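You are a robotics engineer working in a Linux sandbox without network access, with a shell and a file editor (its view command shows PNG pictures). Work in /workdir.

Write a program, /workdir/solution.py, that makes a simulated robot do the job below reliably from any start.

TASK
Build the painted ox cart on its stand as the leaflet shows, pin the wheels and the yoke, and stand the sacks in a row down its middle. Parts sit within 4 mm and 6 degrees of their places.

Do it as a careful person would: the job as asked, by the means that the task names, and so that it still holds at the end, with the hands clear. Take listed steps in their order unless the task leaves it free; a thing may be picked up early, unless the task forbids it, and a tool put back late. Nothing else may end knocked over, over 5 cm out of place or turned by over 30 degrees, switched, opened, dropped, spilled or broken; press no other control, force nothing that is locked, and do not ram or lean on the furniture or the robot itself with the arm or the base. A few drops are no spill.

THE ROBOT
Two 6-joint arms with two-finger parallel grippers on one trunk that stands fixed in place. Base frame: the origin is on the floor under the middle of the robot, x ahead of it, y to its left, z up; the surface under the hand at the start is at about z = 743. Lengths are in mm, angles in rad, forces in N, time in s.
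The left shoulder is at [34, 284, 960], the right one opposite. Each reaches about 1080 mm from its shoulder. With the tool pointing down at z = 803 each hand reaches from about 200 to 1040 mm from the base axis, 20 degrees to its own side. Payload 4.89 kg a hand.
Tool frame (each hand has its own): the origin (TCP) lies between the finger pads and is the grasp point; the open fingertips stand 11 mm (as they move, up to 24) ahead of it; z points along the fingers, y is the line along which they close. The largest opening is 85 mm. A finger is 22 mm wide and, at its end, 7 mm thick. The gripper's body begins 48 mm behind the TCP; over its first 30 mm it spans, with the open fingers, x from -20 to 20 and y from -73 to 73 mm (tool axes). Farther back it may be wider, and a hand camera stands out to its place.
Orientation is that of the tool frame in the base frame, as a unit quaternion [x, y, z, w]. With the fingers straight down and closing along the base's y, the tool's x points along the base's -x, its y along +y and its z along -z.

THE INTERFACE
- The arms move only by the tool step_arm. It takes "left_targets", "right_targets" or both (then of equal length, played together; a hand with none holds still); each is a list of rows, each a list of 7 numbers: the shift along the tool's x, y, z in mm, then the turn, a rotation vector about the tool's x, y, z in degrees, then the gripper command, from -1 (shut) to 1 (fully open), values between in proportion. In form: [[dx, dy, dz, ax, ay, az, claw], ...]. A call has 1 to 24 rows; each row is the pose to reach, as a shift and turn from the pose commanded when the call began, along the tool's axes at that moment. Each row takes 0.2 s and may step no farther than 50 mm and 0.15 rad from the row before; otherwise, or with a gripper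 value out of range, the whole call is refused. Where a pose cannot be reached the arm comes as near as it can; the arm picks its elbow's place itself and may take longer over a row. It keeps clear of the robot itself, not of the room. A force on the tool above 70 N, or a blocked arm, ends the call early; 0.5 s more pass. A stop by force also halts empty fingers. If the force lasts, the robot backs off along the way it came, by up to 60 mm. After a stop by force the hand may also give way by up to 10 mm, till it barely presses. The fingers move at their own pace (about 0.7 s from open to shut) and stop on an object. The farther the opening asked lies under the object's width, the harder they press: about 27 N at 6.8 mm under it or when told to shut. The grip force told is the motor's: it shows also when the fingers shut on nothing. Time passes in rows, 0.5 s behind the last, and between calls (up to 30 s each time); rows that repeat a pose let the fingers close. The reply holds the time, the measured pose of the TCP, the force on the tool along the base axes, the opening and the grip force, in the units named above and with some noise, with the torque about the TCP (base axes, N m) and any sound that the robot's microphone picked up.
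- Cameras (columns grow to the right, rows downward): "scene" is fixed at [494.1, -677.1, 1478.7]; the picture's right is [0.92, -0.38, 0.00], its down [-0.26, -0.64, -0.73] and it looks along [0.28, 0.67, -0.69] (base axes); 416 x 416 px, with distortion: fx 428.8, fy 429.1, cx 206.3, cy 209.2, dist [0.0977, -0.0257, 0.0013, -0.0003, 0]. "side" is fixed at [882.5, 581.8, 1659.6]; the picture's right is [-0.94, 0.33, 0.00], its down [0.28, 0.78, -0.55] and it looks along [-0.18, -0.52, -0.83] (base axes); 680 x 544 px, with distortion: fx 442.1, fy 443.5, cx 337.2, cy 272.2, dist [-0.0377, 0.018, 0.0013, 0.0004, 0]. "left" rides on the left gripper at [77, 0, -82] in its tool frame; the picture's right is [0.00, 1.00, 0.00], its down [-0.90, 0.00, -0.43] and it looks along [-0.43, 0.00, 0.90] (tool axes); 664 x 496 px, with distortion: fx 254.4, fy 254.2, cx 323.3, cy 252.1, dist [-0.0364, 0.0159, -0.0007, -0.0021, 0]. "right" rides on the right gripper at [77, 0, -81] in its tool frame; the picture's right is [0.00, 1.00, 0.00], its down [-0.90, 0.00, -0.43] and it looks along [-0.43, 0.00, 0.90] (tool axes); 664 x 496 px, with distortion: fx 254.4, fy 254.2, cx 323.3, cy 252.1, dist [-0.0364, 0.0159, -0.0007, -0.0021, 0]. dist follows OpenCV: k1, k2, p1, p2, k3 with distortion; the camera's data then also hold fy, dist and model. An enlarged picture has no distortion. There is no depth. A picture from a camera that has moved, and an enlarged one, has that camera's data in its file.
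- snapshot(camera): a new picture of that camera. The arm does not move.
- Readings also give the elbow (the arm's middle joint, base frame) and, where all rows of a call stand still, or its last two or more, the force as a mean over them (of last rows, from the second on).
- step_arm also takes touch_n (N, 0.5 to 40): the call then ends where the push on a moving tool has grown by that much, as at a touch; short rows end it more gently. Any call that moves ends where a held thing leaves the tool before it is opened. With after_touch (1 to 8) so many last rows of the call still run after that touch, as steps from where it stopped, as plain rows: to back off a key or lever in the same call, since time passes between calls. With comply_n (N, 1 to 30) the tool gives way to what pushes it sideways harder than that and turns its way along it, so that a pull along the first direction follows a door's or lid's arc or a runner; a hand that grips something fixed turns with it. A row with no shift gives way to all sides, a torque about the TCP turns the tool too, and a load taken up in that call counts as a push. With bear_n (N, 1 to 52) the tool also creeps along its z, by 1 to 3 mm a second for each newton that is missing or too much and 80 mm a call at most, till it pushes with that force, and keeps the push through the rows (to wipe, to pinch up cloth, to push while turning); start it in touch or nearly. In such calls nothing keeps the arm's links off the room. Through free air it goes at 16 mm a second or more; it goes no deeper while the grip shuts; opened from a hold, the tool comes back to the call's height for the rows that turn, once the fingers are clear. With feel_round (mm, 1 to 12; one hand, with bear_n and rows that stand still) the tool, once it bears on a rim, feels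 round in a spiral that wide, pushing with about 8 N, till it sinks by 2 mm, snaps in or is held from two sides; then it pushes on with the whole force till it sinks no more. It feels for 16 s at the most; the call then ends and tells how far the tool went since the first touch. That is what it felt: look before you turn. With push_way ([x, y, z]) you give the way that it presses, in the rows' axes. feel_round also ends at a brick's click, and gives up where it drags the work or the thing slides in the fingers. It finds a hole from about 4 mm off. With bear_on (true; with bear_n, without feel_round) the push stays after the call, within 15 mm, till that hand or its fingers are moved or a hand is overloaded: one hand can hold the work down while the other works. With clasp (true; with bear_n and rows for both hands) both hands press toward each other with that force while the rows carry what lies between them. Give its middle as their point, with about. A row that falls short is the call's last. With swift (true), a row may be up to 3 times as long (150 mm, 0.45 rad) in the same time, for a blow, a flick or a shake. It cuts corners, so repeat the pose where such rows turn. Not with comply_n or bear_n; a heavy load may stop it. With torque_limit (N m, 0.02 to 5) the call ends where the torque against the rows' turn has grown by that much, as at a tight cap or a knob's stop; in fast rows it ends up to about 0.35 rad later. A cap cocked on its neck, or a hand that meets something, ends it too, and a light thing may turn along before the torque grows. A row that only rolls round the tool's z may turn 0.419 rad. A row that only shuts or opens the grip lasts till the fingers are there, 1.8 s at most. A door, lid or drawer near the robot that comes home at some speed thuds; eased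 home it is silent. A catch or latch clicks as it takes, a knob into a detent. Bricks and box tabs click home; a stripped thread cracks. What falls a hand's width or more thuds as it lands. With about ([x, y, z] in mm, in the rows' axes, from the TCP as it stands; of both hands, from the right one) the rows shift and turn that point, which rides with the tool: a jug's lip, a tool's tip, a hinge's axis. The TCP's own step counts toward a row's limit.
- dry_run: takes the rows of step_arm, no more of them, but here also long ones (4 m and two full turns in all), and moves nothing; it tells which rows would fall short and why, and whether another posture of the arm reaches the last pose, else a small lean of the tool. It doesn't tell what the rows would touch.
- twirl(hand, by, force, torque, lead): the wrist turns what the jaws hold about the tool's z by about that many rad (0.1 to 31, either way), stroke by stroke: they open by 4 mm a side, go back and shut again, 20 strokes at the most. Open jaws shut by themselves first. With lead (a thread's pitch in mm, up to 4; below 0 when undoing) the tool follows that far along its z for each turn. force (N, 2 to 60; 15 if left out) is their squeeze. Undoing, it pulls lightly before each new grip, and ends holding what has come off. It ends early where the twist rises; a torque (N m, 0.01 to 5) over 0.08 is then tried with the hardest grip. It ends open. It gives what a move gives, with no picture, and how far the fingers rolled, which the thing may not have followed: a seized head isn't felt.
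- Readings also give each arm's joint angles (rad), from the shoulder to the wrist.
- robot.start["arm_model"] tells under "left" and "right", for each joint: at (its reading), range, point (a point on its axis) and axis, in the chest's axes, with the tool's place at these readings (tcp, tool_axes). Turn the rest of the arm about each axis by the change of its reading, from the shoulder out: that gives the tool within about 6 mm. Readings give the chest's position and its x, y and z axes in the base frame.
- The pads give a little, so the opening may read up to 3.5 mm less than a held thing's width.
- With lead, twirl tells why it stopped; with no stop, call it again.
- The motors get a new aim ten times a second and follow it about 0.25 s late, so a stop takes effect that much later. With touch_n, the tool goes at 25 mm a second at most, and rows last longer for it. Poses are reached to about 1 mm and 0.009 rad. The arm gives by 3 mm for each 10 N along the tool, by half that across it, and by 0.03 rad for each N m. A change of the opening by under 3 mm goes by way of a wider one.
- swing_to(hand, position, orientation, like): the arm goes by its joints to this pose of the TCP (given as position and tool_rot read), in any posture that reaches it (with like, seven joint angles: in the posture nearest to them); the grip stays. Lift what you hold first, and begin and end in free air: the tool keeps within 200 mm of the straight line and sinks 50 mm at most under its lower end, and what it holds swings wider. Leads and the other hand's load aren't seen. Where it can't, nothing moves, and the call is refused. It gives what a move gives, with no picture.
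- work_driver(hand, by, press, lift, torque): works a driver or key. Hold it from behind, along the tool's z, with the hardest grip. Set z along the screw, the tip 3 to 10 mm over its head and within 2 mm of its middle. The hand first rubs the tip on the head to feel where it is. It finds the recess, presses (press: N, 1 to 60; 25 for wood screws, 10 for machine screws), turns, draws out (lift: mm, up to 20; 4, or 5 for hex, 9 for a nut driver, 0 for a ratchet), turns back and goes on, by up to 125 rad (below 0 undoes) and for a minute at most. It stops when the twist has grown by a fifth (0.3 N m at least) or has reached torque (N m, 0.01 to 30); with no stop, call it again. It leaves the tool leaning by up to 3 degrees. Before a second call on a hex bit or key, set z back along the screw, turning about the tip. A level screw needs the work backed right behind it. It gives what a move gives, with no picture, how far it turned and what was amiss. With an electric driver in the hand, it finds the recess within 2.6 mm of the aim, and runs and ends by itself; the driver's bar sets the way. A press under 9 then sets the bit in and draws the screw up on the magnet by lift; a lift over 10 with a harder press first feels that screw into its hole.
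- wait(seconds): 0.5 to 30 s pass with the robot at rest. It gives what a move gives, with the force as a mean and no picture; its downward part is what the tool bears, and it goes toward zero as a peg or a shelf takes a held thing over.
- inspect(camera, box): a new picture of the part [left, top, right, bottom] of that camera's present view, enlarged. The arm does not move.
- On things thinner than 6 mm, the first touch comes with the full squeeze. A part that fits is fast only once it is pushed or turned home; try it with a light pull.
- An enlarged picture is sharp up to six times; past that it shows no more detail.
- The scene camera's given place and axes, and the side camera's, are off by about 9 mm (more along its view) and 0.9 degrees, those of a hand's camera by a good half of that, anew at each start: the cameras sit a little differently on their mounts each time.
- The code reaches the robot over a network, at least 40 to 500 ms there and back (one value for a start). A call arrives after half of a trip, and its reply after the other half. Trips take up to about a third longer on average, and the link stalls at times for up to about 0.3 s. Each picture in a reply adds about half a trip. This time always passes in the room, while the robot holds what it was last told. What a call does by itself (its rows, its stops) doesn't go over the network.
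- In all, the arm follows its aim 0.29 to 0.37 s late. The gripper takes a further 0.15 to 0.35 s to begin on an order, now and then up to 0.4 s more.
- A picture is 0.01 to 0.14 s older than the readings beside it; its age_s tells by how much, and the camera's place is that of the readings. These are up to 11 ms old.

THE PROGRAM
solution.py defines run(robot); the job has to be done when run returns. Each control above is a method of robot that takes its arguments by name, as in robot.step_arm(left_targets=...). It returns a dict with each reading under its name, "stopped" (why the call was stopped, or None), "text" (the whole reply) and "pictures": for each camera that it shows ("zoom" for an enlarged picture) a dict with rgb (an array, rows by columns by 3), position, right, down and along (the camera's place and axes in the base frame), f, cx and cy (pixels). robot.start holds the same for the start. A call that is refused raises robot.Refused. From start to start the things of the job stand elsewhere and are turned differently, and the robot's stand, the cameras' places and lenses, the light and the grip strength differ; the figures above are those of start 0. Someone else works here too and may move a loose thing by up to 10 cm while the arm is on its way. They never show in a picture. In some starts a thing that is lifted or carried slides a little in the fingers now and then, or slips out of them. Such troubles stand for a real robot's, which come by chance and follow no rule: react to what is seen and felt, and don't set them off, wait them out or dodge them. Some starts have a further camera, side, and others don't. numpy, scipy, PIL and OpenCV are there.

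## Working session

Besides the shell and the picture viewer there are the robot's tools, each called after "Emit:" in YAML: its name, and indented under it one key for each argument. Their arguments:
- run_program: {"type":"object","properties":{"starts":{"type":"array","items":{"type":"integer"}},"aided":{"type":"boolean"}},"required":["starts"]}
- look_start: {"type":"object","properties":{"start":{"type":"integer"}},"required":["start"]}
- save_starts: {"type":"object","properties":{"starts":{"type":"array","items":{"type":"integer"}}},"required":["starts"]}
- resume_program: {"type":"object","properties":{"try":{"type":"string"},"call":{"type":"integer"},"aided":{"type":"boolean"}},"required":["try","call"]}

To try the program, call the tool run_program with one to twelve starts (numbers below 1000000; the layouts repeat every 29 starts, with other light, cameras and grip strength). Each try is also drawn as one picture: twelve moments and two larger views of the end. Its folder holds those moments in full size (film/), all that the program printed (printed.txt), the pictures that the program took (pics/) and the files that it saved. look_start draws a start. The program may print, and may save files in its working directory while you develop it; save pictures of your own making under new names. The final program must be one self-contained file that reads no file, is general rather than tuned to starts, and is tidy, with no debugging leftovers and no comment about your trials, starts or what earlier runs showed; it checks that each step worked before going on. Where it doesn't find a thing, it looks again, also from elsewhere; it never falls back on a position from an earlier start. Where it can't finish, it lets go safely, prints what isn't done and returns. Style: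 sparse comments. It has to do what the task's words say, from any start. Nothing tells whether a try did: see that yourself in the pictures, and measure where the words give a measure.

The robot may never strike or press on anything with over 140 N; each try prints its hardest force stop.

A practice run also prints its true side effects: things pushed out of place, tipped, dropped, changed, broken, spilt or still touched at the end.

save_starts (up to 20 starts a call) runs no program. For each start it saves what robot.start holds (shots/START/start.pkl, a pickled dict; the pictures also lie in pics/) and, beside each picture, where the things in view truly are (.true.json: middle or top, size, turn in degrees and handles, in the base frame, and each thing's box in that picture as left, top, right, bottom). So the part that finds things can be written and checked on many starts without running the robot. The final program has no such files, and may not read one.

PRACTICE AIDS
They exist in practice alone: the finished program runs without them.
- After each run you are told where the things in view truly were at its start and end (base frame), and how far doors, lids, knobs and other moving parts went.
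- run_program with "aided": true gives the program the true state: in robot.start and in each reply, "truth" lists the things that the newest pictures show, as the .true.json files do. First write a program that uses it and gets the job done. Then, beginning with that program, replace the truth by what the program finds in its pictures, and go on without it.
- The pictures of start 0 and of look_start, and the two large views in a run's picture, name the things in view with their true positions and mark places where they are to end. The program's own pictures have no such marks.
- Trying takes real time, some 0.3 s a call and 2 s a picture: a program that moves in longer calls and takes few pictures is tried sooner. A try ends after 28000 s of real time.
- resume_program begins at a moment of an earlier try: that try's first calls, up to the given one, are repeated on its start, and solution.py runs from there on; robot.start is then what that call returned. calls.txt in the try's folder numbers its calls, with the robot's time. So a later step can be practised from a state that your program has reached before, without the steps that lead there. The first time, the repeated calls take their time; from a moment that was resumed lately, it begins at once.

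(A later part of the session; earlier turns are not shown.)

```bash
cd /workdir && cat src/e_arm.py src/f_seek.py
```

```text
# ---------------------------------------------------------------- the arms

UPPER_ARM, FOREARM, WRIST_OFFSET, WRIST, TOOL = 425.0, 392.0, 134.0, 100.0, 242.0
JOINT_LOW = np.array([-2.9, -1.5, 0.3, -1.1, 0.3, -2.98])
JOINT_HIGH = np.array([2.9, 1.9, 2.75, 4.7, 2.84, 2.98])
FLANGE = pose(R=np.array([[-1, 0, 0], [0, 0, -1], [0, -1, 0.0]]))
MIRROR = np.diag([1.0, -1, 1, 1])
OPEN, HEADROOM = 85.0, TABLE + 95
NO_LOAD = np.zeros((0, 4))


def chain(a, b, radius, gap):
    """Balls (x, y, z, radius) along a line."""
    n = int(np.linalg.norm(np.subtract(b, a)) / gap) + 2
    return np.c_[np.linspace(a, b, n), np.full(n, radius)]


def carry(T, balls):
    return np.c_[apply(T, balls[:, :3]), balls[:, 3]]


def linkage(width):
    """Lines (y0, z0, y1, z1, radius, half breadth) of one finger, the pad first."""
    h, tip = width / 2, finger_reach(width)
    swing = np.arctan2(tip + 33, h - 5.7) - 0.99
    crank = (30.6 + 31.7 * np.cos(swing), -83.5 + 31.7 * np.sin(swing))
    return [(h + 3.7, tip - 3.7, h + 3.7, tip - 35, 3.7, 11), (h + 8.5, tip - 11, h + 8.5, tip - 42, 5, 8),
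            (h + 8, tip - 44.5, h + 25.5, tip - 51, 7.5, 16), (13.2, -77.5, h + 7.5, tip - 44.5, 6.5, 19.5),
            (h + 25.5, tip - 51, *crank, 7.5, 15), (*crank, 30.6, -83.5, 8, 15)]


@functools.lru_cache(None)
def hand_balls(width):
    """The hand with its camera, as balls in the tool frame."""
    balls = [chain((0, 0, -112), (0, 0, -250), 44, 25), chain((0, -18, -84), (0, 18, -84), 25, 18),
             chain((83, -9, -98), (83, 9, -98), 27, 20), chain((75, 0, -103), (35, 0, -124), 9, 12),
             chain((-41, 0, -96), (-41, 0, -108), 25, 20)]
    balls += [chain((x, side * (width / 2 + 1.2), finger_reach(width) - 1), (x, side * (width / 2 + 6.5), finger_reach(width) - 1), 1.2, 9)
              for x in (-10, 10) for side in (1, -1)]
    for y0, z0, y1, z1, r, half in linkage(width):
        for side, x in itertools.product((1, -1), (r - half, 0, half - r)):
            balls.append(chain((x, side * y0, z0), (x, side * y1, z1), r, 1.7 * r))
    return np.concatenate(balls)


@functools.lru_cache(None)
def hand_mesh(width):
    """The hand as it blocks a camera's view."""
    mesh = Mesh().box(-23, 23, -42, 42, -140, -66, PLAIN, plain=True)
    mesh.prism(circle(41, 10), -300, -95, PLAIN, plain=True).box(-58, -30, -17, 17, -120, -83, PLAIN, plain=True)
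    mesh.box(-19, 19, -15, 15, -32, -8, PLAIN, NOMINAL_MOUNT, plain=True)
    across = turn('y', 90) @ turn('z', 90)
    for y0, z0, y1, z1, r, half in linkage(width):
        for side in (1, -1):
            a, b = np.array([side * y0, z0]), np.array([side * y1, z1])
            d = unit(b - a) * (r + 0.8)
            e = np.array([-d[1], d[0]])
            mesh.prism(np.array([a - d - e, b + d - e, b + d + e, a - d + e]), -half - 0.8, half + 0.8,
                       PLAIN, across, plain=True)
    return mesh


def gap_between(a, b):
    return (distance.cdist(a[:, :3], b[:, :3]) - a[:, 3:] - b[:, 3]).min()


def lowest(balls):
    return (balls[:, 2] - balls[:, 3]).min()


class Room:
    """Blocks, and the other arm's balls, to keep clear of."""

    def __init__(self, blocks, balls=None):
        self.poses, self.half, self.round = (np.array(k) for k in zip(*blocks))
        extent = (np.abs(self.poses[:, :3, :3]) @ self.half[..., None])[..., 0]
        self.low, self.high = self.poses[:, :3, 3] - extent, self.poses[:, :3, 3] + extent
        self.balls = balls

    def clearance(self, balls):
        """The least gap in mm, told up to 40."""
        gap = 40.0
        reach = balls[:, 3:] + gap
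        near = ((balls[:, :3] - reach < self.high[:, None]) & (balls[:, :3] + reach > self.low[:, None])).all(2)
        i, j = near.any(1), near.any(0)
        if i.any():
            gaps = signed_distance(self.poses[i], self.half[i], self.round[i], balls[j, :3]) - balls[j, 3]
            gap = min(gap, gaps.min())
        return gap if self.balls is None else min(gap, gap_between(balls, self.balls) - 12)


class Camera:
    def __init__(self):
        self.error, self.offset = np.eye(4), np.eye(4)
        self.white = np.ones(3, np.float32)


class Mishap(Exception):
    """A step went wrong and has to be begun again."""


class Arm:
    """One arm: its kinematics, its readings and its moves."""

    def __init__(self, robot, name):
        self.robot, self.name = robot, name
        self.flip = np.eye(4) if name == 'left' else MIRROR
        self.side = self.flip[1, 1]
        start = robot.start
        self.base = np.add(start['arm_model'][name]['point'][0], start['chest position']) * [1, self.side, 1]
        self.camera = Camera()
        self.read(start)
        self.opening = self.width
        self.bias = SAME
        self.held = self.grasp = None

    def read(self, reply):
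        get = lambda key: reply[f'{self.name}_{key}']
        self.sensed = pose(get('position'), Rotation.from_quat(get('tool_rot')).as_matrix())
        self.width = float(get('width'))
        self.force = np.array(reply.get(f'{self.name}_mean force', get('force')), float)
        self.torque = np.array(get('wrist_torque'), float)
        self.stopped = reply['stopped']

    @property
    def at(self):
        return self.camera.offset @ self.sensed

    def play(self, spread=(0.6, 0.6, 0.6, 0.25, 0.25, 0.25)):
        """An unknown for fit: the hand may be off its readings by about spread."""
        frame = pose(self.sensed[:3, 3])
        return lambda x: setattr(self.camera, 'offset', self.bias @ frame @ twist(x) @ inv(frame)), spread

    def joints(self, T, slack=0.0):
        """Joint angles for this tool pose with the elbow up, or None."""
        T = self.flip @ T @ self.flip
        w = T[:3, 3] - TOOL * T[:3, 2] - self.base
        if np.hypot(w[0], w[1]) < 2 * WRIST_OFFSET:
            return None
        q1 = -np.arctan2(w[1], w[0]) - np.arcsin(WRIST_OFFSET / np.hypot(w[0], w[1]))
        A = turn('z', np.degrees(q1))[:3, :3]
        w, R = A @ w, A @ T[:3, :3]
        q5, phi = np.arccos(np.clip(-R[1, 2], -1, 1)), np.arctan2(-R[0, 2], -R[2, 2])
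        M = (turn('y', np.degrees(phi)) @ turn('x', np.degrees(q5)) @ FLANGE)[:3, :3].T @ R
        a, b = w[0] - WRIST * np.cos(phi), w[2] + WRIST * np.sin(phi)
        c = (a * a + b * b - UPPER_ARM ** 2 - FOREARM ** 2) / (2 * UPPER_ARM * FOREARM)
        if abs(c) > 1:
            return None
        q3 = np.arccos(c)
        q2 = np.arctan2(a, b) - np.arctan2(FOREARM * np.sin(q3), UPPER_ARM + FOREARM * c)
        q = np.array([q1, q2, q3, q2 + q3 - phi, q5, -np.arctan2(M[1, 0], M[0, 0])])
        return q if np.all((q > JOINT_LOW - slack) & (q < JOINT_HIGH + slack)) else None

    def frames(self, q):
        """Shoulder, elbow, first wrist joint and tool, of the arm taken as a left one."""
        q = np.degrees(q)
        shoulder = pose(self.base) @ turn('z', -q[0]) @ turn('y', q[1])
        elbow = shoulder @ shift(z=UPPER_ARM) @ turn('y', q[2])
        wrist = elbow @ shift(z=FOREARM) @ turn('y', -q[3])
        tool = wrist @ shift(WRIST, -WRIST_OFFSET) @ turn('x', q[4]) @ shift(y=-TOOL) @ FLANGE @ turn('z', -q[5])
        return shoulder, elbow, wrist, tool

    def tool(self, q):
        return self.flip @ self.frames(q)[3] @ self.flip

    LINKS = (chain((0, -138, 0), (0, -138, UPPER_ARM), 66, 70),
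             chain((0, -7, 0), (0, -7, FOREARM), 54, 45),
             np.concatenate([chain((0, 8, 0), (0, -WRIST_OFFSET, 0), 52, 35),
                             chain((-15, -WRIST_OFFSET, 0), (WRIST, -WRIST_OFFSET, 0), 52, 35)]))

    def balls(self, q, width=None, load=None):
        *links, tool = self.frames(q)
        if load is None:
            load = carry(self.held.local, self.held.kind.balls) if self.held else NO_LOAD
        hand = [hand_balls(round(max(self.width, self.opening) if width is None else width)), load]
        return np.concatenate([carry(self.flip @ T, b) for T, b in zip(links, self.LINKS)]
                              + [carry(self.flip @ tool @ self.flip, np.concatenate(hand))])

    LINK_MESHES = (Mesh().prism(circle(64, 8), -60, UPPER_ARM + 60, PLAIN, plain=True),
                   Mesh().prism(circle(50, 8), -50, FOREARM + 45, PLAIN, plain=True),
                   Mesh().box(-48, WRIST, -46, 46, -46, 46, PLAIN, plain=True))

    def solids(self):
        offsets = (-138, -7, -WRIST_OFFSET)
        return [(hand_mesh(round(self.width)), self.at)] + [
            (mesh, self.flip @ T @ shift(y=y) @ self.flip) for mesh, T, y in zip(self.LINK_MESHES, self.frames(self.q), offsets)]

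    @property
    def q(self):
        return self.joints(self.at, slack=1.0)

    def clearance(self, room, T, width=None, load=None):
        q = self.joints(T)
        return -np.inf if q is None else room.clearance(self.balls(q, width, load))

    def run(self, poses, **options):
        """Runs through tool poses, each a row; true if it ended at a touch."""
        claw = float(np.clip(2 * self.opening / OPEN - 1, -1, 1))
        origin = self.at
        for i in range(0, len(poses), 24):
            rows = [[*map(float, untwist(inv(origin) @ T)), claw] for T in poses[i:i + 24]]
            self.read(self.robot.step_arm(**{self.name + '_targets': rows}, **options))
            if self.stopped:
                if 'as much as was asked' not in self.stopped:
                    raise Mishap(f'{self.name} arm: {self.stopped}')
                break
            origin = poses[i:i + 24][-1]
        return bool(self.stopped)

    def line(self, goal, step=8.0, **options):
        """A straight, exact move; with touch_n it ends at a touch."""
        start = self.at
        v = untwist(inv(start) @ goal)
        n = int(max(np.linalg.norm(v[:3]) / step, np.linalg.norm(v[3:]) / min(step, 5))) + 1
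        return self.run([start @ twist(v * (i + 1) / n) for i in range(n)], comply_n=30, **options)

    def settle(self, goal, point, within=0.3, tries=3):
        """Shifts the tool till a point that rides with it is where goal has it."""
        for _ in range(tries):
            miss = apply(goal, point) - apply(self.at, point)
            if np.linalg.norm(miss) < within:
                break
            self.line(moved(self.at, miss))

    def grip(self, opening):
        self.opening = opening
        self.run([self.at] * 2)

    def wait(self, seconds=0.5):
        self.read(self.robot.wait(seconds=seconds))

    def between(self, qa, qb, step, bend):
        """Joint angles from qa to qb, so close that the tool steps no more than step mm and bend degrees."""
        n = 1
        while True:
            qs = np.linspace(qa, qb, n + 1)
            tools = [self.tool(q) for q in qs]
            worst = max(max(np.divide(apart(a, b), (step, bend))) for a, b in zip(tools, tools[1:]))
            if worst <= 1:
                return list(qs[1:])
            n = int(n * worst) + 1

    def raised(self, T, lift):
        """The pose lifted, and drawn toward the shoulder as far as its reach needs."""
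        inward = unit((self.base * [1, self.side, 1] - T[:3, 3]) * [1, 1, 0])
        options = [moved(T, lift * (UP + k * inward)) for k in (0, 0.25, 0.5, 1)]
        return next((T for T in options if self.joints(T) is not None), options[-1])

    def route(self, room, goal, margin=14.0):
        """Joint angles of a clear way to goal, or None."""
        qa, qb = self.q, self.joints(goal)
        if qa is None or qb is None:
            return None
        ends = [(self.tool(q), room.clearance(self.balls(q)), lowest(self.balls(q))) for q in (qa, qb)]

        def clear(a, b):
            for q in self.between(a, b, 16, 5):
                p, balls = self.tool(q)[:3, 3], self.balls(q)
                need = min([margin] + [gap - 1.5 + 0.1 * np.linalg.norm(p - E[:3, 3]) for E, gap, _ in ends])
                floor = min([HEADROOM] + [z - 10 + 0.5 * np.linalg.norm((p - E[:3, 3])[:2]) for E, _, z in ends])
                if lowest(balls) < floor or room.clearance(balls) < need:
                    return False
            return True

        def ways():
            yield []
            lifts = sorted(itertools.product((0, 40, 90, 150, 230), repeat=2), key=sum)[1:]
            for la, lb in lifts:
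                yield [self.joints(self.raised(T, lift), 0.05) for (T, *_), lift in zip(ends, (la, lb)) if lift]
            chance = np.random.default_rng(0)
            for _ in range(150):
                a, b = (self.joints(moved(T, chance.uniform((-1, -1, 0), (1, 1, 1.5)) * chance.uniform(20, 130)), 0.05)
                        for T, *_ in ends)
                middle = (qa + qb) / 2 + chance.normal((-0.1, -0.3, 0, 0, 0, 0), 0.25)
                yield [a, np.clip(middle, JOINT_LOW, JOINT_HIGH), b]

        for vias in ways():
            if all(q is not None for q in vias):
                stops = [qa, *vias, qb]
                if all(clear(a, b) for a, b in zip(stops, stops[1:])):
                    return stops
        return None

    def follow(self, stops):
        self.camera.offset = self.bias
        step = 24 if self.held else 36
        qs = [q for a, b in zip(stops, stops[1:]) for q in self.between(a, b, step, 6.5)]
        if len(qs) > 1:
            qs = [(stops[0] + qs[0]) / 2] + qs
        before = ([stops[0]] + qs)[-2]
        qs[-1:] = [before + (qs[-1] - before) * k for k in (0.6, 0.85, 0.95, 1.0)]
        return self.run([self.tool(q) for q in qs])


# ---------------------------------------------------------------- finding things

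class Thing:
    """A thing at a pose relative to its parent: the room (None), another thing or an arm."""

    def __init__(self, kind, local=SAME, parent=None):
        self.kind, self.local, self.parent = kind, local, parent

    @property
    def at(self):
        return self.local if self.parent is None else self.parent.at @ self.local

    @property
    def centre(self):
        return apply(self.at, self.kind.centre)

    def hand_to(self, parent):
        self.local, self.parent = (self.at if parent is None else inv(parent.at) @ self.at), parent

    def blocks(self):
        at = self.at
        return [(at @ T, half, round_) for T, half, round_ in self.kind.blocks]

    def play(self, spread, pivot=None):
        """An unknown for fit: the thing may shift and turn along its parent's axes by about spread."""
        start = self.local
        frame = pose(apply(start, self.kind.centre if pivot is None else pivot))
        return lambda x: setattr(self, 'local', frame @ twist(x) @ inv(frame) @ start), spread


def slack(owner, name, spread):
    """An unknown for fit: the pose owner.name may be off by about spread."""
    start = getattr(owner, name)
    return lambda x: setattr(owner, name, start @ twist(x)), spread


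def fit(views, things, unknowns, others, reaches, spacing=7.0):
    """Sets the unknowns so that the things' edges meet those in the pictures.

    reaches are the search widths in mm, round by round. Gives for each thing the share of its
    edges that the pictures bear out.
    """
    spread = np.concatenate([np.asarray(s, float) for _, s in unknowns])
    x = np.zeros(len(spread))

    def across(k=None, nudge=0.0):
        for i in range(len(unknowns)) if k is None else [k // 6]:
            unknowns[i][0]((x + nudge * (np.arange(len(x)) == k))[6 * i:6 * i + 6])
        cameras = {view: inv(view.pose) for view in views}
        poses = {thing: thing.at for thing in things}
        return np.concatenate([(view.pixels(apply(cameras[view] @ poses[thing], P)) * n).sum(1)
                               for view, thing, P, n in found])

    for reach_mm in reaches:
        found, goal, clear, width, owner = [], [], [], [], []
        solids = {thing: (thing.kind.mesh, thing.at) for thing in [*things, *others]}
        for view, (k, thing) in itertools.product(views, enumerate(things)):
            rest = [solid for other, solid in solids.items() if other is not thing]
            P, uv, normal, colours = outline(view, *solids[thing], rest, spacing)
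            if len(P):
                scale = view.f / np.median(apply(inv(view.pose) @ thing.at, P)[:, 2])
                reach = float(np.clip(reach_mm * scale, 1.3, 60))
                offset, response = find_edges(view, uv, normal, colours, reach)
                found.append((view, thing, P, normal))
                goal.append((uv * normal).sum(1) + offset)
                clear.append(response)
                width.append(np.full(len(P), reach))
                owner.append(np.full(len(P), k))
        if not found:
            return [0.0] * len(things)
        goal, clear, width, owner = map(np.concatenate, (goal, clear, width, owner))
        now = across()
        J = np.zeros((len(now), len(x)))
        for k in range(len(x)):
            J[:, k] = (across(k, 0.01) - now) / 0.01
            unknowns[k // 6][0](x[k - k % 6:k - k % 6 + 6])
        for narrow in (1e3, 1.0, 0.7, 0.5, 0.4, 0.4):
            miss = goal - now - (0 if narrow > 1 else J @ dx)
            weight = clear / (1 + (miss / (min(narrow, 1.5) * width)) ** 2) ** 2 / np.maximum(width, 2.0) ** 2
            dx = np.linalg.solve(J.T @ (weight[:, None] * J) + np.diag(spread ** -2),
                                 J.T @ (weight * (goal - now)) - x / spread ** 2)
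        x += dx
        across()
    met = (np.abs(goal - now - J @ dx) < 0.7 * width) * np.minimum(clear / 0.25, 1)
    return [met[owner == k].sum() / ((owner == k).sum() + 3) for k in range(len(things))]


def render(view, solids):
    """Depth and index of the nearest solid, at every second pixel."""
    shape = tuple((view.size[::-1] + 1) // 2)
    nearness, index = np.zeros(shape, np.float32), np.full(shape, -1)
    for k, (mesh, T) in enumerate(solids):
        T = inv(view.pose) @ T
        tris, normals = apply(T, mesh.tris), mesh.normals @ T[:3, :3].T
        height = (tris[:, 0] * normals).sum(1)
        corners = view.pixels(tris) / 2
        low = np.maximum(np.floor(corners.min(1)), 0).astype(int)
        high = np.minimum(np.ceil(corners.max(1)) + 1, shape[::-1]).astype(int)
        for i in np.flatnonzero((height < -0.1) & (tris[..., 2].min(1) > 5) & (high > low).all(1)):
            (u0, v0), (u1, v1) = low[i], high[i]
            mask = np.zeros((v1 - v0, u1 - u0), np.uint8)
            cv2.fillConvexPoly(mask, ((corners[i] - low[i]) * 8).astype(np.int32), 1, shift=3)
            a, b, c = normals[i] / height[i]
            plane = (a * (2 * np.arange(u0, u1) - view.centre[0]) / view.f + c
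                     + b * (2 * np.arange(v0, v1)[:, None] - view.centre[1]) / view.f)
            plane = np.clip(plane, 1 / tris[i, :, 2].max(), 1 / tris[i, :, 2].min())
            closer = (mask > 0) & (plane > nearness[v0:v1, u0:u1])
            nearness[v0:v1, u0:u1][closer] = plane[closer]
            index[v0:v1, u0:u1][closer] = k
    return 1 / np.maximum(nearness, 1e-5), index


MOTLEY = (PAINTED, PAPER, RED, BLUE)
ALIKE = {YELLOW: (BRASS,), BRASS: (YELLOW, JUTE), JUTE: (TAN, YELLOW, BRASS), RED: (ORANGE,),
         PAINTED: (ORANGE, YELLOW, GREEN, BRASS), PAPER: (TAN, JUTE)}


class Evidence:
    """Where several pictures agree on a colour that the known things don't account for."""

    def __init__(self, views, known):
        self.views, self.known, self.ranges = views, known, {}
        self.renders = [render(v, [(t.kind.mesh, t.at) for t in known] + v.blockers) for v in views]

    def open_range(self, colour):
        """For each picture, how far each pixel tells about this colour."""
        if colour not in self.ranges:
            alike = [k for k, t in enumerate(self.known) if t.kind.colour in ALIKE.get(colour, ()) + (colour, *MOTLEY)]
            self.ranges[colour] = [depth * ~ndimage.binary_dilation(np.isin(index, alike)) for depth, index in self.renders]
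        return self.ranges[colour]

    def level(self, colour, P):
        total, count = np.zeros(P.shape[:-1], np.float32), np.zeros(P.shape[:-1], np.float32)
        for view, far in zip(self.views, self.open_range(colour)):
            local = apply(inv(view.pose), P)
            uv = view.pixels(local)
            u, v = np.moveaxis(np.clip(uv + 0.5, 0, view.size - 1).astype(int), -1, 0)
            told = view.inside(uv) & (local[..., 2] > 20) & (far[v // 2, u // 2] > local[..., 2] - 4)
            total += told * np.log(0.15 + 0.85 * view.tint(colour)[v, u])
            count += told
        mean = (np.exp(total / np.maximum(count, 1)) - 0.15) / 0.85
        return mean * np.minimum(count / min(len(self.views), 2.5), 1)

    def seeds(self, kind, low, high, count):
        """The likeliest places of the kind's centre within a box."""
        gap = max(kind.size / 3, 4.0)
        P = np.stack(np.meshgrid(*(np.arange(a, b + gap, gap) for a, b in zip(low, high)), indexing='ij'), -1)
        level = ndimage.gaussian_filter(self.level(kind.colour, P), 0.6 * kind.size / gap, mode='constant')
        peaks = (level == ndimage.maximum_filter(level, int(4 * kind.size / gap) | 1)) & (level > 0.01)
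        return P[peaks][np.argsort(-level[peaks])[:count]]

    def score(self, members, poses):
        """How well the (kind, pose) members, put at each of the poses, match."""
        total = 0
        for kind, T in members:
            P = apply(T, np.r_[kind.body, kind.around]) @ poses[:, :3, :3].swapaxes(1, 2) + poses[:, None, :3, 3]
            level = self.level(kind.colour, P)
            total += level[:, :len(kind.body)].mean(1) - 0.5 * level[:, len(kind.body):].mean(1)
        return total / len(members)

    def climb(self, members, T, resting):
        """The best score and pose near T; what rests only slides and turns on its support."""
        kind, local = members[0]
        pivot = apply(local, kind.centre)
        spread = 0.3 * np.abs(local[:3, :3]) @ np.abs(kind.body - kind.centre).max(0) + 2
        chance = np.random.default_rng(0)
        for scale in (1.0, 1.0, 0.7, 0.5, 0.35, 0.25, 0.15):
            x = chance.normal(size=(60, 6)) * scale
            x[0] = 0
            step = (x[:, :3] * spread) @ T[:3, :3].T * [1, 1, not resting]
            spin = x[:, 3:] * ((0, 0, 7) if resting else 14)
            poses = np.tile(SAME, (len(x), 1, 1))
            poses[:, :3, :3] = Rotation.from_rotvec(spin, degrees=True).as_matrix() @ T[:3, :3]
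            poses[:, :3, 3] = apply(T, pivot) + step - poses[:, :3, :3] @ pivot
            scores = self.score(members, poses)
            T = poses[scores.argmax()]
        return scores.max(), T

    def resting(self, members, rest, seed, level, count=2):
        """Poses (score, pose) of members that rest on a level with the first one's centre near seed."""
        kind, T = members[0]
        upright = len(members) == 1 and kind.round and abs(rest[2, 2]) > 0.999
        poses = np.array([yaw @ rest for yaw in turns(1 if upright else 24)])
        poses[:, :2, 3] = seed[:2] - (poses[:, :3, :3] @ apply(T, kind.centre))[:, :2]
        poses[:, 2, 3] += level
        scores = self.score(members, poses)
        peaks = np.flatnonzero((scores >= np.roll(scores, 1)) & (scores >= np.roll(scores, -1)))
        return [self.climb(members, poses[i], True) for i in peaks[np.argsort(-scores[peaks])[:count]]]

    def tumbled(self, kind, seed, count=3):
        """Poses (score, pose) of a part that is turned any way with its centre near seed."""
        poses = np.tile(SAME, (400, 1, 1))
        poses[:, :3, :3] = Rotation.random(len(poses), random_state=0).as_matrix()
        poses[:, :3, 3] = seed - poses[:, :3, :3] @ kind.centre
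        order = list(np.argsort(-self.score([(kind, SAME)], poses)))
        best = []
        while len(best) < count:
            best.append(poses[order[0]])
            order = [i for i in order if kind.apart(poses[i], best[-1])[1] > 50]
        return [self.climb([(kind, SAME)], T, False) for T in best]
```

```bash
cd /workdir && cat src/g_cell.py src/h_plan.py; cat rp.py dev.py build.sh devlog.py
```

```text
# ---------------------------------------------------------------- looking round

TABLE_BLOCK = block(480, 1300, -1500, 1500, TABLE - 60, TABLE)
WORK_LOW, WORK_HIGH = np.array([490, -660, TABLE]), np.array([1060, 660, TABLE + 60])
COARSE, FINE = (24, 16, 10, 6, 4), (4, 2, 1, 0.5, 0.3)
SHOVED, SLIDING = (15, 15, 0.01, 0.01, 0.01, 5), (2, 2, 0.01, 0.01, 0.01, 0.5)


def tool_down(p, yaw=0.0, pitch=0.0):
    return pose(p) @ turn('z', yaw) @ turn('y', 180 - pitch)


def looking(eye, target, roll):
    """The tool's pose when its camera has the target in view, clear of the fingers."""
    z = unit(target - eye)
    down = unit(UP - z * z[2])
    return pose(eye, np.c_[np.cross(down, z), down, z]) @ turn('z', roll) @ turn('x', -12) @ inv(NOMINAL_MOUNT)


def strain(q):
    """A cost for postures near full stretch or near a joint's end."""
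    return 4 * max(0.75 - q[2], 0) + 3 * np.maximum(0.3 - np.minimum(q - JOINT_LOW, JOINT_HIGH - q), 0).sum()


class Cell:
    """The arms, the things on the table, and the means to see and get round them."""

    def __init__(self, robot):
        self.robot = robot
        self.arms = [Arm(robot, name) for name in HANDS]
        self.things, self.stand = [], None
        self.unseen = [block(480, 1300, -900, 900, TABLE, TABLE + 160), block(960, 1300, -500, 500, TABLE, TABLE + 320)]

    def other(self, arm):
        return self.arms[arm is self.arms[0]]

    def room(self, arm=None, without=()):
        """What is in the way; with an arm given, the other arm too."""
        fixed = [t for t in self.things if t not in without and t.parent not in self.arms]
        other = arm and self.other(arm)
        return Room([TABLE_BLOCK, *self.unseen, *(b for t in fixed for b in t.blocks())], other and other.balls(other.q))

    def go(self, arm, goal):
        stops = arm.route(self.room(arm), goal)
        if stops is None and self.park(self.other(arm)):
            stops = arm.route(self.room(arm), goal)
        if stops is None:
            raise Mishap(f'no clear way for the {arm.name} arm')
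        arm.follow(stops)
        if apart(arm.at, goal)[0] > 10:
            raise Mishap(f'the {arm.name} arm fell short')

    def park(self, arm):
        home = tool_down((520, 500 * arm.side, 1060), 0, 10)
        stops = apart(arm.at, home)[0] > 20 and arm.route(self.room(arm), home)
        if stops:
            arm.follow(stops)
        return bool(stops)

    def make_way(self, arm, poses):
        """Sends the other arm off if it is near where this one is to work."""
        other = self.other(arm)
        qs = [q for q in map(arm.joints, poses) if q is not None]
        if any(gap_between(arm.balls(q), other.balls(other.q)) < 35 for q in qs):
            if not (self.park(other) or self.park(arm) and self.park(other)):
                raise Mishap(f'the {other.name} arm is in the way')

    def look(self, arm, P=None, margin=12.0):
        """A picture from the arm's camera, enlarged to the points P."""
        if P is None:
            picture = self.robot.snapshot(camera=arm.name)['pictures'][arm.name]
        else:
            lens = self.robot.start['pictures'][arm.name]
            size = np.array(lens['rgb'].shape[1::-1])
            local = apply(inv(arm.at @ NOMINAL_MOUNT @ arm.camera.error), P)
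            depth = np.maximum(local[:, 2:], 30)
            uv = lens['f'] * local[:, :2] / depth + (lens['cx'], lens['cy'])
            pad = lens['f'] * margin / depth
            low, high = np.clip((uv - pad).min(0), 0, size), np.clip((uv + pad).max(0), 0, size)
            extent = size * np.clip(((high - low) / size).max(), 1 / 6, 1)
            corner = np.clip((low + high - extent) / 2, 0, size - extent)
            box = [int(k) for k in (*corner, *(corner + extent))]
            picture = self.robot.inspect(camera=arm.name, box=box)['pictures']['zoom']
        view = View(picture, arm.camera)
        view.blockers = [solid for each in self.arms for solid in each.solids()]
        return view

    def viewpoints(self, arm, P, without=(), across=(), beside=None, ranges=(230, 310)):
        """Tool poses (cost, pose) that show the points P well and from another side than the eyes across."""
        centre, q_now, other = P.mean(0), arm.q, self.other(arm)
        options = []
        for azimuth, height, far in itertools.product(range(0, 360, 20), (20, 35, 50, 65, 80), ranges):
            ray = (turn('z', azimuth) @ turn('y', -height))[:3, 0]
            cost = far / 150 + sum(4 * (ray @ unit(eye - centre)) ** 2 for eye in across) + (not across) * (80 - height) / 30
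            for roll in (0, 90, 180, 270):
                T = looking(centre + far * ray, centre, roll)
                q = arm.joints(T)
                if q is not None:
                    options.append((cost + strain(q) + 0.15 * np.abs(q - q_now).sum(), tuple(centre + far * ray), T))
        room = self.room()
        solids = [(t.kind.mesh, t.at) for t in self.things if t not in without]
        if beside is not None:
            room.balls = np.concatenate([other.balls(other.joints(T, 1.0)) for T in beside])
            solids += other.solids()
        hidden = functools.lru_cache(None)(lambda eye: 1 - in_sight(np.array(eye), P, solids).mean())
        best = []
        for cost, eye, T in sorted(options, key=lambda option: option[0]):
            if len(best) >= 4 and cost > best[3][0]:
                break
            balls = arm.balls(arm.joints(T))
            if lowest(balls) > HEADROOM and room.clearance(balls) > 22:
                best = sorted(best + [(cost + 9 * hidden(eye), T)], key=lambda option: option[0])
        return best[:4]

    def view_from(self, arms, P, **wishes):
        """Takes one of the arms to where it sees the points P; gives that arm, or None."""
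        options = [(cost, arm, T) for arm in arms for cost, T in self.viewpoints(arm, P, **wishes)]
        for _, arm, T in sorted(options, key=lambda option: option[0]):
            stops = arm.route(self.room(arm), T)
            if stops is None and not self.other(arm).held and self.park(self.other(arm)):
                stops = arm.route(self.room(arm), T)
            if stops:
                arm.follow(stops)
                return arm
        return None

    def views_of(self, P, count=2, margin=12.0, without=(), ranges=(230, 310)):
        """Pictures of the points P from different sides."""
        views = []
        for _ in range(count):
            free = [arm for arm in self.arms if not arm.held]
            arm = self.view_from(free, P, without=without, across=[v.pose[:3, 3] for v in views], ranges=ranges)
            if arm:
                if not in_sight((arm.at @ NOMINAL_MOUNT)[:3, 3], P, self.other(arm).solids()).all():
                    self.park(self.other(arm))
                views.append(self.look(arm, P, margin))
        return views

    def sweep(self, again=0):
        """Pictures of the whole table; each further sweep takes them from other places."""
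        views = []
        dx, dy = ((0, 0), (-60, -70), (40, 80))[again % 3]
        for arm in self.arms:
            self.park(self.other(arm))
            for x, y, yaw, pitch in ((640, 130, 0, 10), (790, 130, -150, -5), (800, 330, -90, 0), (620, 450, 0, 10)):
                T = tool_down((x + dx, (y + dy) * arm.side, 1050), yaw * arm.side, pitch)
                stops = arm.route(self.room(arm), T)
                if stops:
                    arm.follow(stops)
                    views.append(self.look(arm))
        return views

    def fit(self, views, things, unknowns, reaches=FINE):
        return fit(views, things, unknowns, [t for t in self.things if t not in things], reaches)

    def riders(self, thing):
        return [t for t in self.things if t.parent is thing]

    def balance(self, views):
        """Takes each camera's colour cast from the grey of the table."""
        grid = fill([block(560, 950, -500, 500, TABLE, TABLE)], 12)
        for arm in self.arms:
            rgb = np.concatenate([sample(v.rgb, v.project(grid)[None])[0][v.sees(grid)] for v in views if v.camera is arm.camera])
            rgb = rgb[rgb.mean(1) > 40]
            rgb /= rgb.mean(1, keepdims=True)
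            white = np.ones(3)
            for within in (0.25, 0.12, 0.06, 0.04):
                white = np.median(rgb[np.abs(rgb - white).max(1) < within], 0)
            arm.camera.white = white.astype(np.float32)

    def find_large(self, views, members, low, high):
        """The last of the members, with the others on it, if the first lies in the box; else None."""
        evidence = Evidence(views, self.things)
        kind = members[-1][0]
        options = [option for seed in evidence.seeds(members[0][0], low, high, 3)
                   for option in evidence.resting(members, kind.rests[0], seed, TABLE, 6)]
        tried = []
        for _, T in sorted(options, key=lambda option: -option[0])[:5]:
            thing = Thing(kind, T)
            group = [thing] + [Thing(k, local, thing) for k, local in members[:-1]]
            tried.append((np.mean(self.fit(views, group, [thing.play(SHOVED)], COARSE)), group))
        support, group = max(tried, key=lambda option: option[0], default=(0, None))
        return group if support > 0.42 else None

    def find_leaflet(self, views):
        poses = np.array([shift(x, y, TABLE) @ turn('z', yaw) for x in range(860, 1160, 12)
                          for y in range(-360, 361, 15) for yaw in range(-15, 16, 5)])
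        leaflet = Thing(LEAFLET, poses[Evidence(views, self.things).score([(LEAFLET, SAME)], poses).argmax()])
        support, = self.fit(views, [leaflet], [leaflet.play(SHOVED)], COARSE)
        return [leaflet] if support > 0.42 else None

    def find_furniture(self, views):
        """Finds the stand, the racks and the leaflet, and from them how the cameras sit on the hands."""
        self.things = []
        level = lambda y0, y1, z0, z1: ((WORK_LOW[0], y0, TABLE + z0), (WORK_HIGH[0], y1, TABLE + z1))
        for find in (lambda: self.find_large(views, [(STAND, SAME)], *level(-400, 400, 90, 130)),
                     lambda: self.find_large(views, rack_load(1) + [(RACK, SAME)], *level(0, 660, 35, 75)),
                     lambda: self.find_large(views, rack_load(-1) + [(RACK, SAME)], *level(-660, 0, 35, 75)),
                     lambda: self.find_leaflet(views)):
            group = find()
            if group is None:
                return False
            self.things += group
        self.stand = self.things[0]
        for arm in self.arms:
            arm.camera.error = arm.camera.offset = arm.bias = SAME
        unknowns = [t.play((6, 6, 0.2, 0.02, 0.02, 2) if t.parent is None else (0.6, 0.6, 0.2, 0.3, 0.3, 0.5)) for t in self.things]
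        unknowns += [slack(arm.camera, 'error', (4, 4, 8, 0.6, 0.6, 0.6)) for arm in self.arms]
        unknowns.append(slack(self.arms[1].camera, 'offset', (1, 1, 1, 0.02, 0.02, 0.02)))
        support = self.fit(views, self.things, unknowns, (10, 6, 4, 2, 1.5))
        self.arms[1].bias = self.arms[1].camera.offset
        return min(s for s, t in zip(support, self.things) if t.kind in (STAND, RACK)) > 0.6

    def levels(self, p):
        """Heights of the flat tops at or beside a point."""
        tops = {TABLE}
        for thing in self.things:
            for T, half, _ in thing.blocks() if thing.kind in (STAND, RACK) else ():
                if half[:2].min() > 30 and np.all(np.abs(apply(inv(T), p)[:2]) < half[:2] + 8):
                    tops.add(T[2, 3] + half[2])
        return tops

    def search(self, kind, views, low, high, count=1):
        """Up to count parts of a kind, not yet known, with their centres in the box; the likeliest first."""
        evidence = Evidence(views, self.things)
        found = []
        for seed in evidence.seeds(kind, low, high, count + 3):
            options = [(score + 0.08, T, True) for level in self.levels(seed) for rest in [*kind.rests, SAME]
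                       if abs(level + apply(rest, kind.centre)[2] - seed[2]) < 8 + 1.5 * kind.size
                       for score, T in evidence.resting([(kind, SAME)], rest, seed, level)]
            options += [(score, T, False) for score, T in evidence.tumbled(kind, seed)]
            options.sort(key=lambda option: -option[0])
            near = sorted(views, key=lambda v: -v.f * v.sees(seed[None])[0] / np.linalg.norm(v.pose[:3, 3] - seed))[:4]
            tried = []
            for score, T, resting in options[:6]:
                if score > max(0.15, 0.7 * options[0][0]):
                    part = Thing(kind, T)
                    spread = (4, 4, 0.6, 0.8, 0.8, 8) if resting else (4, 4, 4, 8, 8, 8)
                    support, = self.fit(near, [part], [part.play(spread)], (6, 4, 2, 1, 0.7))
                    sunk = max(0, TABLE - 1.5 - apply(part.at, kind.mesh.tris)[..., 2].min())
                    match = evidence.score([(kind, SAME)], part.at[None])[0]
                    tried.append((support + 0.5 * match + 0.06 * resting - 0.05 * sunk, match, part))
            quality, match, part = max(tried, key=lambda option: option[0], default=(0, 0, None))
            if quality > 0.55 and match > 0.12:
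                part.local = kind.squared(part.local)
                found.append((quality, part))
        parts = []
        for _, part in sorted(found, key=lambda option: -option[0]):
            if all(depth_in(p.blocks(), apply(part.at, kind.body)).min() > -1 for p in parts):
                parts.append(part)
        return parts[:count]

    def survey(self):
        views = []
        for again in range(3):
            views += self.sweep(again)
            self.balance(views)
            if self.stand is None or self.unseen:
                if not self.find_furniture(views):
                    continue
                self.unseen = []
            for kind, count in ((YOKE, 1), (SACK, 3), (PIN, 3)):
                missing = count - sum(t.kind is kind for t in self.things)
                if missing:
                    self.things += self.search(kind, views, WORK_LOW, WORK_HIGH, missing)
            if sum(t.kind in (YOKE, SACK, PIN) for t in self.things) == 7:
                return


# ---------------------------------------------------------------- choosing grasps

BACK, HOVER, RISE = 65.0, 3.5, 30.0
GAPS = (6.0, 3.5, 2.0)
Stance = collections.namedtuple('Stance', 'cost spin gap drop')
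Plan = collections.namedtuple('Plan', 'cost arm grasp take put')
NO_STANCE = Stance(np.inf, SAME, 0, 0)
NO_PLAN = Plan(np.inf, None, None, NO_STANCE, NO_STANCE)


def by_cost(option):
    return option[0]


def way_out(seat):
    """The way in which a part leaves its seat, and how far it goes till it is free."""
    if seat.parent is None:
        return UP, 0.0
    if seat.parent.kind is STAND:
        return seat.at[:3, 2], seat.kind.travel
    return UP, max(0.0, -apply(seat.local, seat.kind.mesh.tris)[..., 2].min())


def passage(arm, room, poses, width, limit):
    """The cost of tight gaps and awkward postures at these tool poses; endless if over the limit."""
    cost = 0.0
    for T in poses:
        q = arm.joints(T)
        gap = 0 if q is None else room.clearance(arm.balls(q, width, NO_LOAD))
        cost += np.inf if gap < 0.2 else 1 / (gap + 0.5) + strain(q) / 8
        if cost >= limit:
            return np.inf
    return cost


def best_stance(arm, room, hold, width, seat, drops=(0,)):
    """How best to have the tool at hold, in the frame of a part that is at seat, and to get there and away."""
    out, travel = way_out(seat)
    hover = out * (travel + HOVER)
    options = []
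    for spin, drop in itertools.product(seat.kind.same, drops):
        T = moved(seat.at, out * drop) @ spin @ hold
        q = arm.joints(T) if T[2, 2] < 0.2 and abs(T[2, 1]) < 0.8 else None
        if q is not None:
            options.append((strain(q) + 4 * abs(T[2, 1]) + drop / 3 + 0.1 * abs(q[5]), spin, drop, T))
    best, fitting = NO_STANCE, 0
    for cost, spin, drop, T in sorted(options, key=by_cost):
        if cost >= best.cost or fitting >= 4:
            break
        way = [moved(T, k * (hover - out * drop)) for k in (0, 0.5, 1)]
        cost += passage(arm, room, way + [arm.raised(way[-1], RISE)], width, best.cost - cost)
        fitting += np.isfinite(best.cost) and np.isfinite(cost)
        for gap in GAPS:
            total = cost + (GAPS[0] - gap) / 3
            if total < best.cost:
                total += passage(arm, room, [T @ shift(z=-d) for d in (0, 12, 30, BACK)], width + 2 * gap, best.cost - total)
                best = min(best, Stance(total, spin, gap, drop), key=by_cost)
    return best


class Planner:
    """Plans moves of parts to seats while nothing else moves."""

    def __init__(self, cell):
        self.cell = cell
        self.room = functools.lru_cache(None)(lambda thing: cell.room(without=[thing]))
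        self.stance = functools.lru_cache(None)(self.stance)

    def stance(self, arm, grasp, seat, drops=(0,)):
        return best_stance(arm, self.room(seat), grasp.T, grasp.span, seat, drops)

    def move(self, part, seat):
        """The best way to take a part to a seat in one grasp."""
        best = NO_PLAN
        for grasp, arm in itertools.product(part.kind.grasps, self.cell.arms):
            if grasp.cost < best.cost and (grasp.mounts or seat.parent is None):
                take = self.stance(arm, grasp, part)
                if grasp.cost + take.cost < best.cost:
                    put = self.stance(arm, grasp, seat, part.kind.drops if seat.parent else (0,))
                    best = min(best, Plan(grasp.cost + take.cost + put.cost, arm, grasp, take, put), key=by_cost)
        return best

    def share_out(self, parts, seats):
        """The part for the first seat that leaves the easiest ones for the others, with its plan."""
        plans = {(part, seat): self.move(part, seat) for part in parts for seat in seats[:len(parts)]}
        best = min(itertools.permutations(parts, min(len(parts), len(seats))),
                   key=lambda order: sum(min(plans[pair].cost, 40 - k) for k, pair in enumerate(zip(order, seats))))
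        return best[0], plans[best[0], seats[0]]

    def spots(self, part):
        """Free places on the table for the part, the roomiest first."""
        things = [t for t in self.cell.things if t is not part]
        edge = max(t.at[0, 3] for t in things if t.kind is LEAFLET)
        P = fill([block(edge - 400, edge - 160, -460, 460, TABLE + 20, TABLE + 20)], 20)
        free = depth_in([b for t in things for b in t.blocks()], P) - part.kind.mesh.radius
        rank = np.where(free > 12, np.minimum(free, 70) - 0.08 * np.abs(P[:, 1]), -np.inf)
        for _ in range(12):
            if np.isfinite(rank.max()):
                p = P[rank.argmax()]
                rank[np.linalg.norm(P - p, axis=1) < 70] = -np.inf
                rest = part.kind.rests[0]
                yield from (Thing(part.kind, shift(*p[:2], TABLE) @ yaw @ rest) for yaw in turns(8))

    def detour(self, parts, seat):
        """The best (cost, part, spot, plan) to bring a part to a spot from which it can go on to the seat."""
        best = (np.inf, None, None, NO_PLAN)
        for part in parts:
            for spot in self.spots(part):
                first = self.move(part, spot)
                if first.cost < best[0]:
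                    best = min(best, (first.cost + self.move(spot, seat).cost, part, spot, first), key=by_cost)
        return best


"""rp.py RUN calls... : replay a run with its own solution.py; pickle the last fit made at each given call number -> /tmp/fits.pkl, draw -> /tmp/a.png"""
from dev import *; import cv2,copy
def replay(D,want,src=None,stop=None):
    code=open(src or D+'/solution.py').read();code=code[:code.index('import pickle as _pk')];g={'__name__':'sol'};exec(compile(code,'sol','exec'),g)
    R=Replay(D,stop or max(want)+1);out={};g['note']=lambda *a:None;g['print']=lambda *a:None;f0=g['Cell'].fit
    def fit(self,views,things,unknowns,reaches=g['FINE']):
        before=[t.at for t in things];r=f0(self,views,things,unknowns,reaches)
        if R.n in want:
            out[R.n]=dict(views=[dict(rgb=v.rgb,f=v.f,centre=v.centre,size=v.size,pose=v.pose,white=v.camera.white,blockers=[(m.__dict__,T) for m,T in v.blockers],arm=[a.name for a in self.arms if a.camera is v.camera][0]) for v in views],
              things=[(t.kind.name,t.at) for t in things],before=before,others=[(t.kind.name,t.at) for t in self.things if t not in things],support=r,arms={a.name:a.at for a in self.arms})
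        return r
    g['Cell'].fit=fit
    try: g['run'](R)
    except Replay.End as e: print(e,R.n)
    return out
def restore(g,rec):
    K={k.name:k for k in g.values() if isinstance(k,g['Kind'])};V=[]
    for d in rec['views']:
        v=g['View'].__new__(g['View']);v.rgb,v.f,v.centre,v.size,v.given=d['rgb'],d['f'],d['centre'],d['size'],d['pose'];v.camera=g['Camera']();v.camera.white=d['white'];v.maps={};v.blockers=[];v.arm=d['arm']
        for m,T in d['blockers']:
            M=g['Mesh']();M.__dict__.update(m);v.blockers.append((M,T))
        V.append(v)
    return V,[g['Thing'](K[n],T) for n,T in rec['things']],[g['Thing'](K[n],T) for n,T in rec['others']]
def show(g,V,things,others,name=''):
    return [draw(g,v,[(t.kind.mesh,t.at) for t in things],f'{name} {v.arm}',[(t.kind.mesh,t.at) for t in others]) for v in V]
if __name__=='__main__':
    D=sys.argv[1];want=list(map(int,sys.argv[2:]));out=replay(D,want);pickle.dump(out,open('/tmp/fits.pkl','wb'));load();I=[]
    for n in out: I+=show(globals(),*restore(globals(),out[n]),str(n));print(n,np.round(out[n]['support'],2))
    sheet(I,2 if len(I) in(2,4) else 3,scale=1 if len(I)<5 else .8)
import pickle,glob,json,sys,os,time
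import numpy as np
np.set_printoptions(precision=2,suppress=True,linewidth=200)
def load(*names):
    g=sys._getframe(1).f_globals
    for f in sorted(glob.glob('/workdir/src/*.py')):
        if not names or os.path.basename(f)[0] in names[0]: exec(compile(open(f).read(),f,'exec'),g)
class Cam:
    def __init__(s): s.error=np.eye(4); s.offset=np.eye(4); s.white=np.float32([1.04,1.02,.94])
def loadviews(D,g,cams=None):
    from PIL import Image
    cams=cams or {h:Cam() for h in('left','right')};V={}
    for d in pickle.load(open(D+'/log.pkl','rb')):
        d['rgb']=np.array(Image.open(D+'/'+d['name']+'.png')); V[d['name']]=g['View'](d,cams[d['cam']]); V[d['name']].read=d['read']
    return V,cams
def draw(g,view,things,name=None,solids=()):
    import cv2
    im=np.clip(view.rgb[...,::-1],0,255).astype(np.uint8).copy()
    for mesh,T in things:
        P,uv,n,c=g['outline'](view,mesh,T,[t for t in things if t[0] is not mesh or t[1] is not T]+list(solids),4.0)
        for p in uv: im[int(round(p[1])),int(round(p[0]))]=(255,255,0); cv2.circle(im,(int(p[0]*16),int(p[1]*16)),10,(255,255,0),-1,cv2.LINE_AA,4)
    if name: cv2.putText(im,name,(4,16),0,.55,(0,255,0),2)
    return np.pad(im,((0,max(0,496-im.shape[0])),(0,max(0,664-im.shape[1])),(0,0)))[:496,:664]
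def sheet(I,cols=3,out='/tmp/a.png',scale=1):
    import cv2
    I=list(I)
    while len(I)%cols: I.append(I[0]*0)
    im=np.vstack([np.hstack(I[i:i+cols]) for i in range(0,len(I),cols)])
    cv2.imwrite(out,im if scale==1 else cv2.resize(im,None,fx=scale,fy=scale,interpolation=cv2.INTER_AREA))
def shapefit(g,views,build,p0,free,reaches,cams=(),intr=False,say=True):
    """build(p)->list of (mesh,T); free: names"""
    p=dict(p0); from scipy.optimize import least_squares
    for reach in reaches:
        th=build(p);obs=[]
        for v in views:
            for k,(m,T) in enumerate(th):
                P,uv,n,c=g['outline'](v,m,T,th[:k]+th[k+1:],5.0)
                if not len(P): continue
                a,b=m.edges[:,0],m.edges[:,1];d=b-a
                t=np.clip(((P[:,None]-a)*d).sum(2)/np.maximum((d*d).sum(1),1e-9),0,1)
                i=np.linalg.norm(a+t[...,None]*d-P[:,None],axis=2).argmin(1);t=t[np.arange(len(P)),i]
                sc=v.f/np.median(np.linalg.norm(g['apply'](T,P)-v.pose[:3,3],axis=1));r=float(np.clip(reach*sc,1.3,60))
                o,w=g['find_edges'](v,uv,n,c,r);obs.append((v,k,i,t[:,None],n,(uv*n).sum(1)+o,np.sqrt(w),r))
        E0=[c.error.copy() for c in cams];n0=len(free)
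        def res(x,raw=False):
            q=dict(p);q.update({f:p[f]+x[j] for j,f in enumerate(free)});th=build(q)
            for j,c in enumerate(cams): c.error=E0[j]@g['twist'](x[n0+6*j:n0+6*j+6])
            out=[]
            for v,k,i,t,n,goal,w,r in obs:
                m,T=th[k];P=m.edges[i,0]*(1-t)+m.edges[i,1]*t
                e=(v.project(g['apply'](T,P))*n).sum(1)-goal
                out.append(e[w>.4] if raw else e*w/r)
            return out if raw else np.concatenate(out+[x*.05])
        s=least_squares(res,np.zeros(n0+6*len(cams)),loss='cauchy',f_scale=.3,diff_step=None,max_nfev=12)
        e=res(s.x,True);p.update({f:p[f]+s.x[j] for j,f in enumerate(free)})
    if say:
        print('median |res| px',np.median(np.abs(np.concatenate(e))).round(2),[float(np.median(np.abs(k)).round(2)) for k in e if len(k)][:40])
        print({f:round(float(p[f]),2) for f in free},[g['untwist'](c.error) for c in cams])
    return p
def replies(D):
    import cv2
    out=[];f=open(D+'/replies.pkl','rb')
    while True:
        try: n,kw,r=pickle.load(f)
        except EOFError: return out
        for p in r['pictures'].values(): p['rgb']=cv2.imdecode(p['rgb'],1)
        out.append((n,kw,r))
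class Replay:
    class Refused(Exception): pass
    class End(BaseException): pass
    def __init__(s,D,stop=10**9): s.log=replies(D);s.start=s.log[0][2];s.n=0;s.stop=stop
    def __getattr__(s,name):
        def call(**kw):
            s.n+=1
            if s.n>=min(len(s.log),s.stop): raise Replay.End('end of log')
            if s.log[s.n][0]!=name: raise Replay.End(f'call {s.n}: {name} but log has {s.log[s.n][0]}')
            return s.log[s.n][2]
        return call
def survey_views(D,g):
    L=replies(D)
    class R: start=L[0][2]
    A={h:g['Arm'](R,h) for h in('left','right')};V=[]
    for n,kw,r in L[1:]:
        if n=='step_arm':
            for a in A.values(): a.read(r)
        else:
            v=g['View'](list(r['pictures'].values())[0],A[kw['camera']].camera);v.blockers=[s for a in A.values() for s in a.solids()];V.append(v)
    return A,V
def truth_things(g,s):
    from alltruth import truth
    G=type('G',(),{k:staticmethod(v) if callable(v) else v for k,v in g.items() if not k.startswith('__')});tr=truth(s);N=lambda n:[t for t in tr if t['name']==n]
    t=N('cart stand')[0];st=G.Thing(G.STAND,G.pose(t['centre'])@G.turn('z',t['yaw']+90)@G.shift(55,0,60));out=[st]
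    for side in(1,-1):
        ga=max(N('cart gate'),key=lambda t:side*t['centre'][1])
        rack=G.Thing(G.RACK,G.pose((*ga['centre'][:2],775))@G.turn('z',ga['yaw']+90)@G.shift(-52))
        out+=[rack]+[G.Thing(k,T,rack) for k,T in G.rack_load(side)]
    out.append(G.Thing(G.LEAFLET,G.shift(990,0,743)))
    for t in N('ox yoke'): out.append(G.Thing(G.YOKE,G.pose((*t['centre'][:2],743))@G.turn('z',t['yaw'])))
    for t in N('little coffee sack')[:1]: out.append(G.Thing(G.SACK,G.pose((*t['centre'][:2],743))))
    for t in N('brass pin'): out.append(G.Thing(G.PIN,G.pose(np.add(t['centre'],(0,0,-.5*(t['tilt']<5))))@G.turn('z',t['yaw']-90)@G.turn('y',t['tilt']*(1 if t['tilt']>45 else -1))@G.shift(z=4.5)))
    return out
#!/bin/bash
# build.sh dev [extra.py] | final
cd /workdir
if [ "$1" = final ]; then cat src/*.py | grep -v '#dev$' > solution.py; else cat src/*.py $2 devlog.py > solution.py; fi
python3 -m py_compile solution.py && wc -l solution.py
import pickle as _pk
_LOG=[None]
def _fmt(x):
    if isinstance(x,(float,np.floating)): return f'{x:.2f}'.rstrip('0').rstrip('.') if abs(x)<30 else f'{x:.0f}'
    if isinstance(x,(list,tuple,np.ndarray)): return '['+' '.join(map(_fmt,x))+']'
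    return str(x)
def note(*a):
    L=_LOG[0];line=f'{L.n} {L.t:.0f}s '+' '.join(map(_fmt,a))
    if L.notes: L.notes.write(line+'\n');L.notes.flush()
    else: print(line)
class _Log:
    def __init__(s,robot):
        s.r=robot;s.Refused=robot.Refused;s.start=robot.start;s.f=open('replies.pkl','wb');s.notes=open('notes.txt','w');s.put('start',{},robot.start);s.n=0;s.t=0
    def put(s,name,kw,r):
        r=dict(r);r['pictures']={k:{a:(cv2.imencode('.png',b)[1] if a=='rgb' else b) for a,b in p.items()} for k,p in (r.get('pictures') or {}).items()}
        _pk.dump((name,kw,r),s.f);s.f.flush()
    def __getattr__(s,name):
        def call(**kw):
            r=getattr(s.r,name)(**kw);s.n+=1;s.t=r.get('time',s.t);s.put(name,kw,r)
            if r.get('stopped') and 'as much as was asked' not in r['stopped']: note('STOP',r['stopped'])
            return r
        return call
_run=run
def run(robot):
    _LOG[0]=_Log(robot)
    _run(_LOG[0])
```

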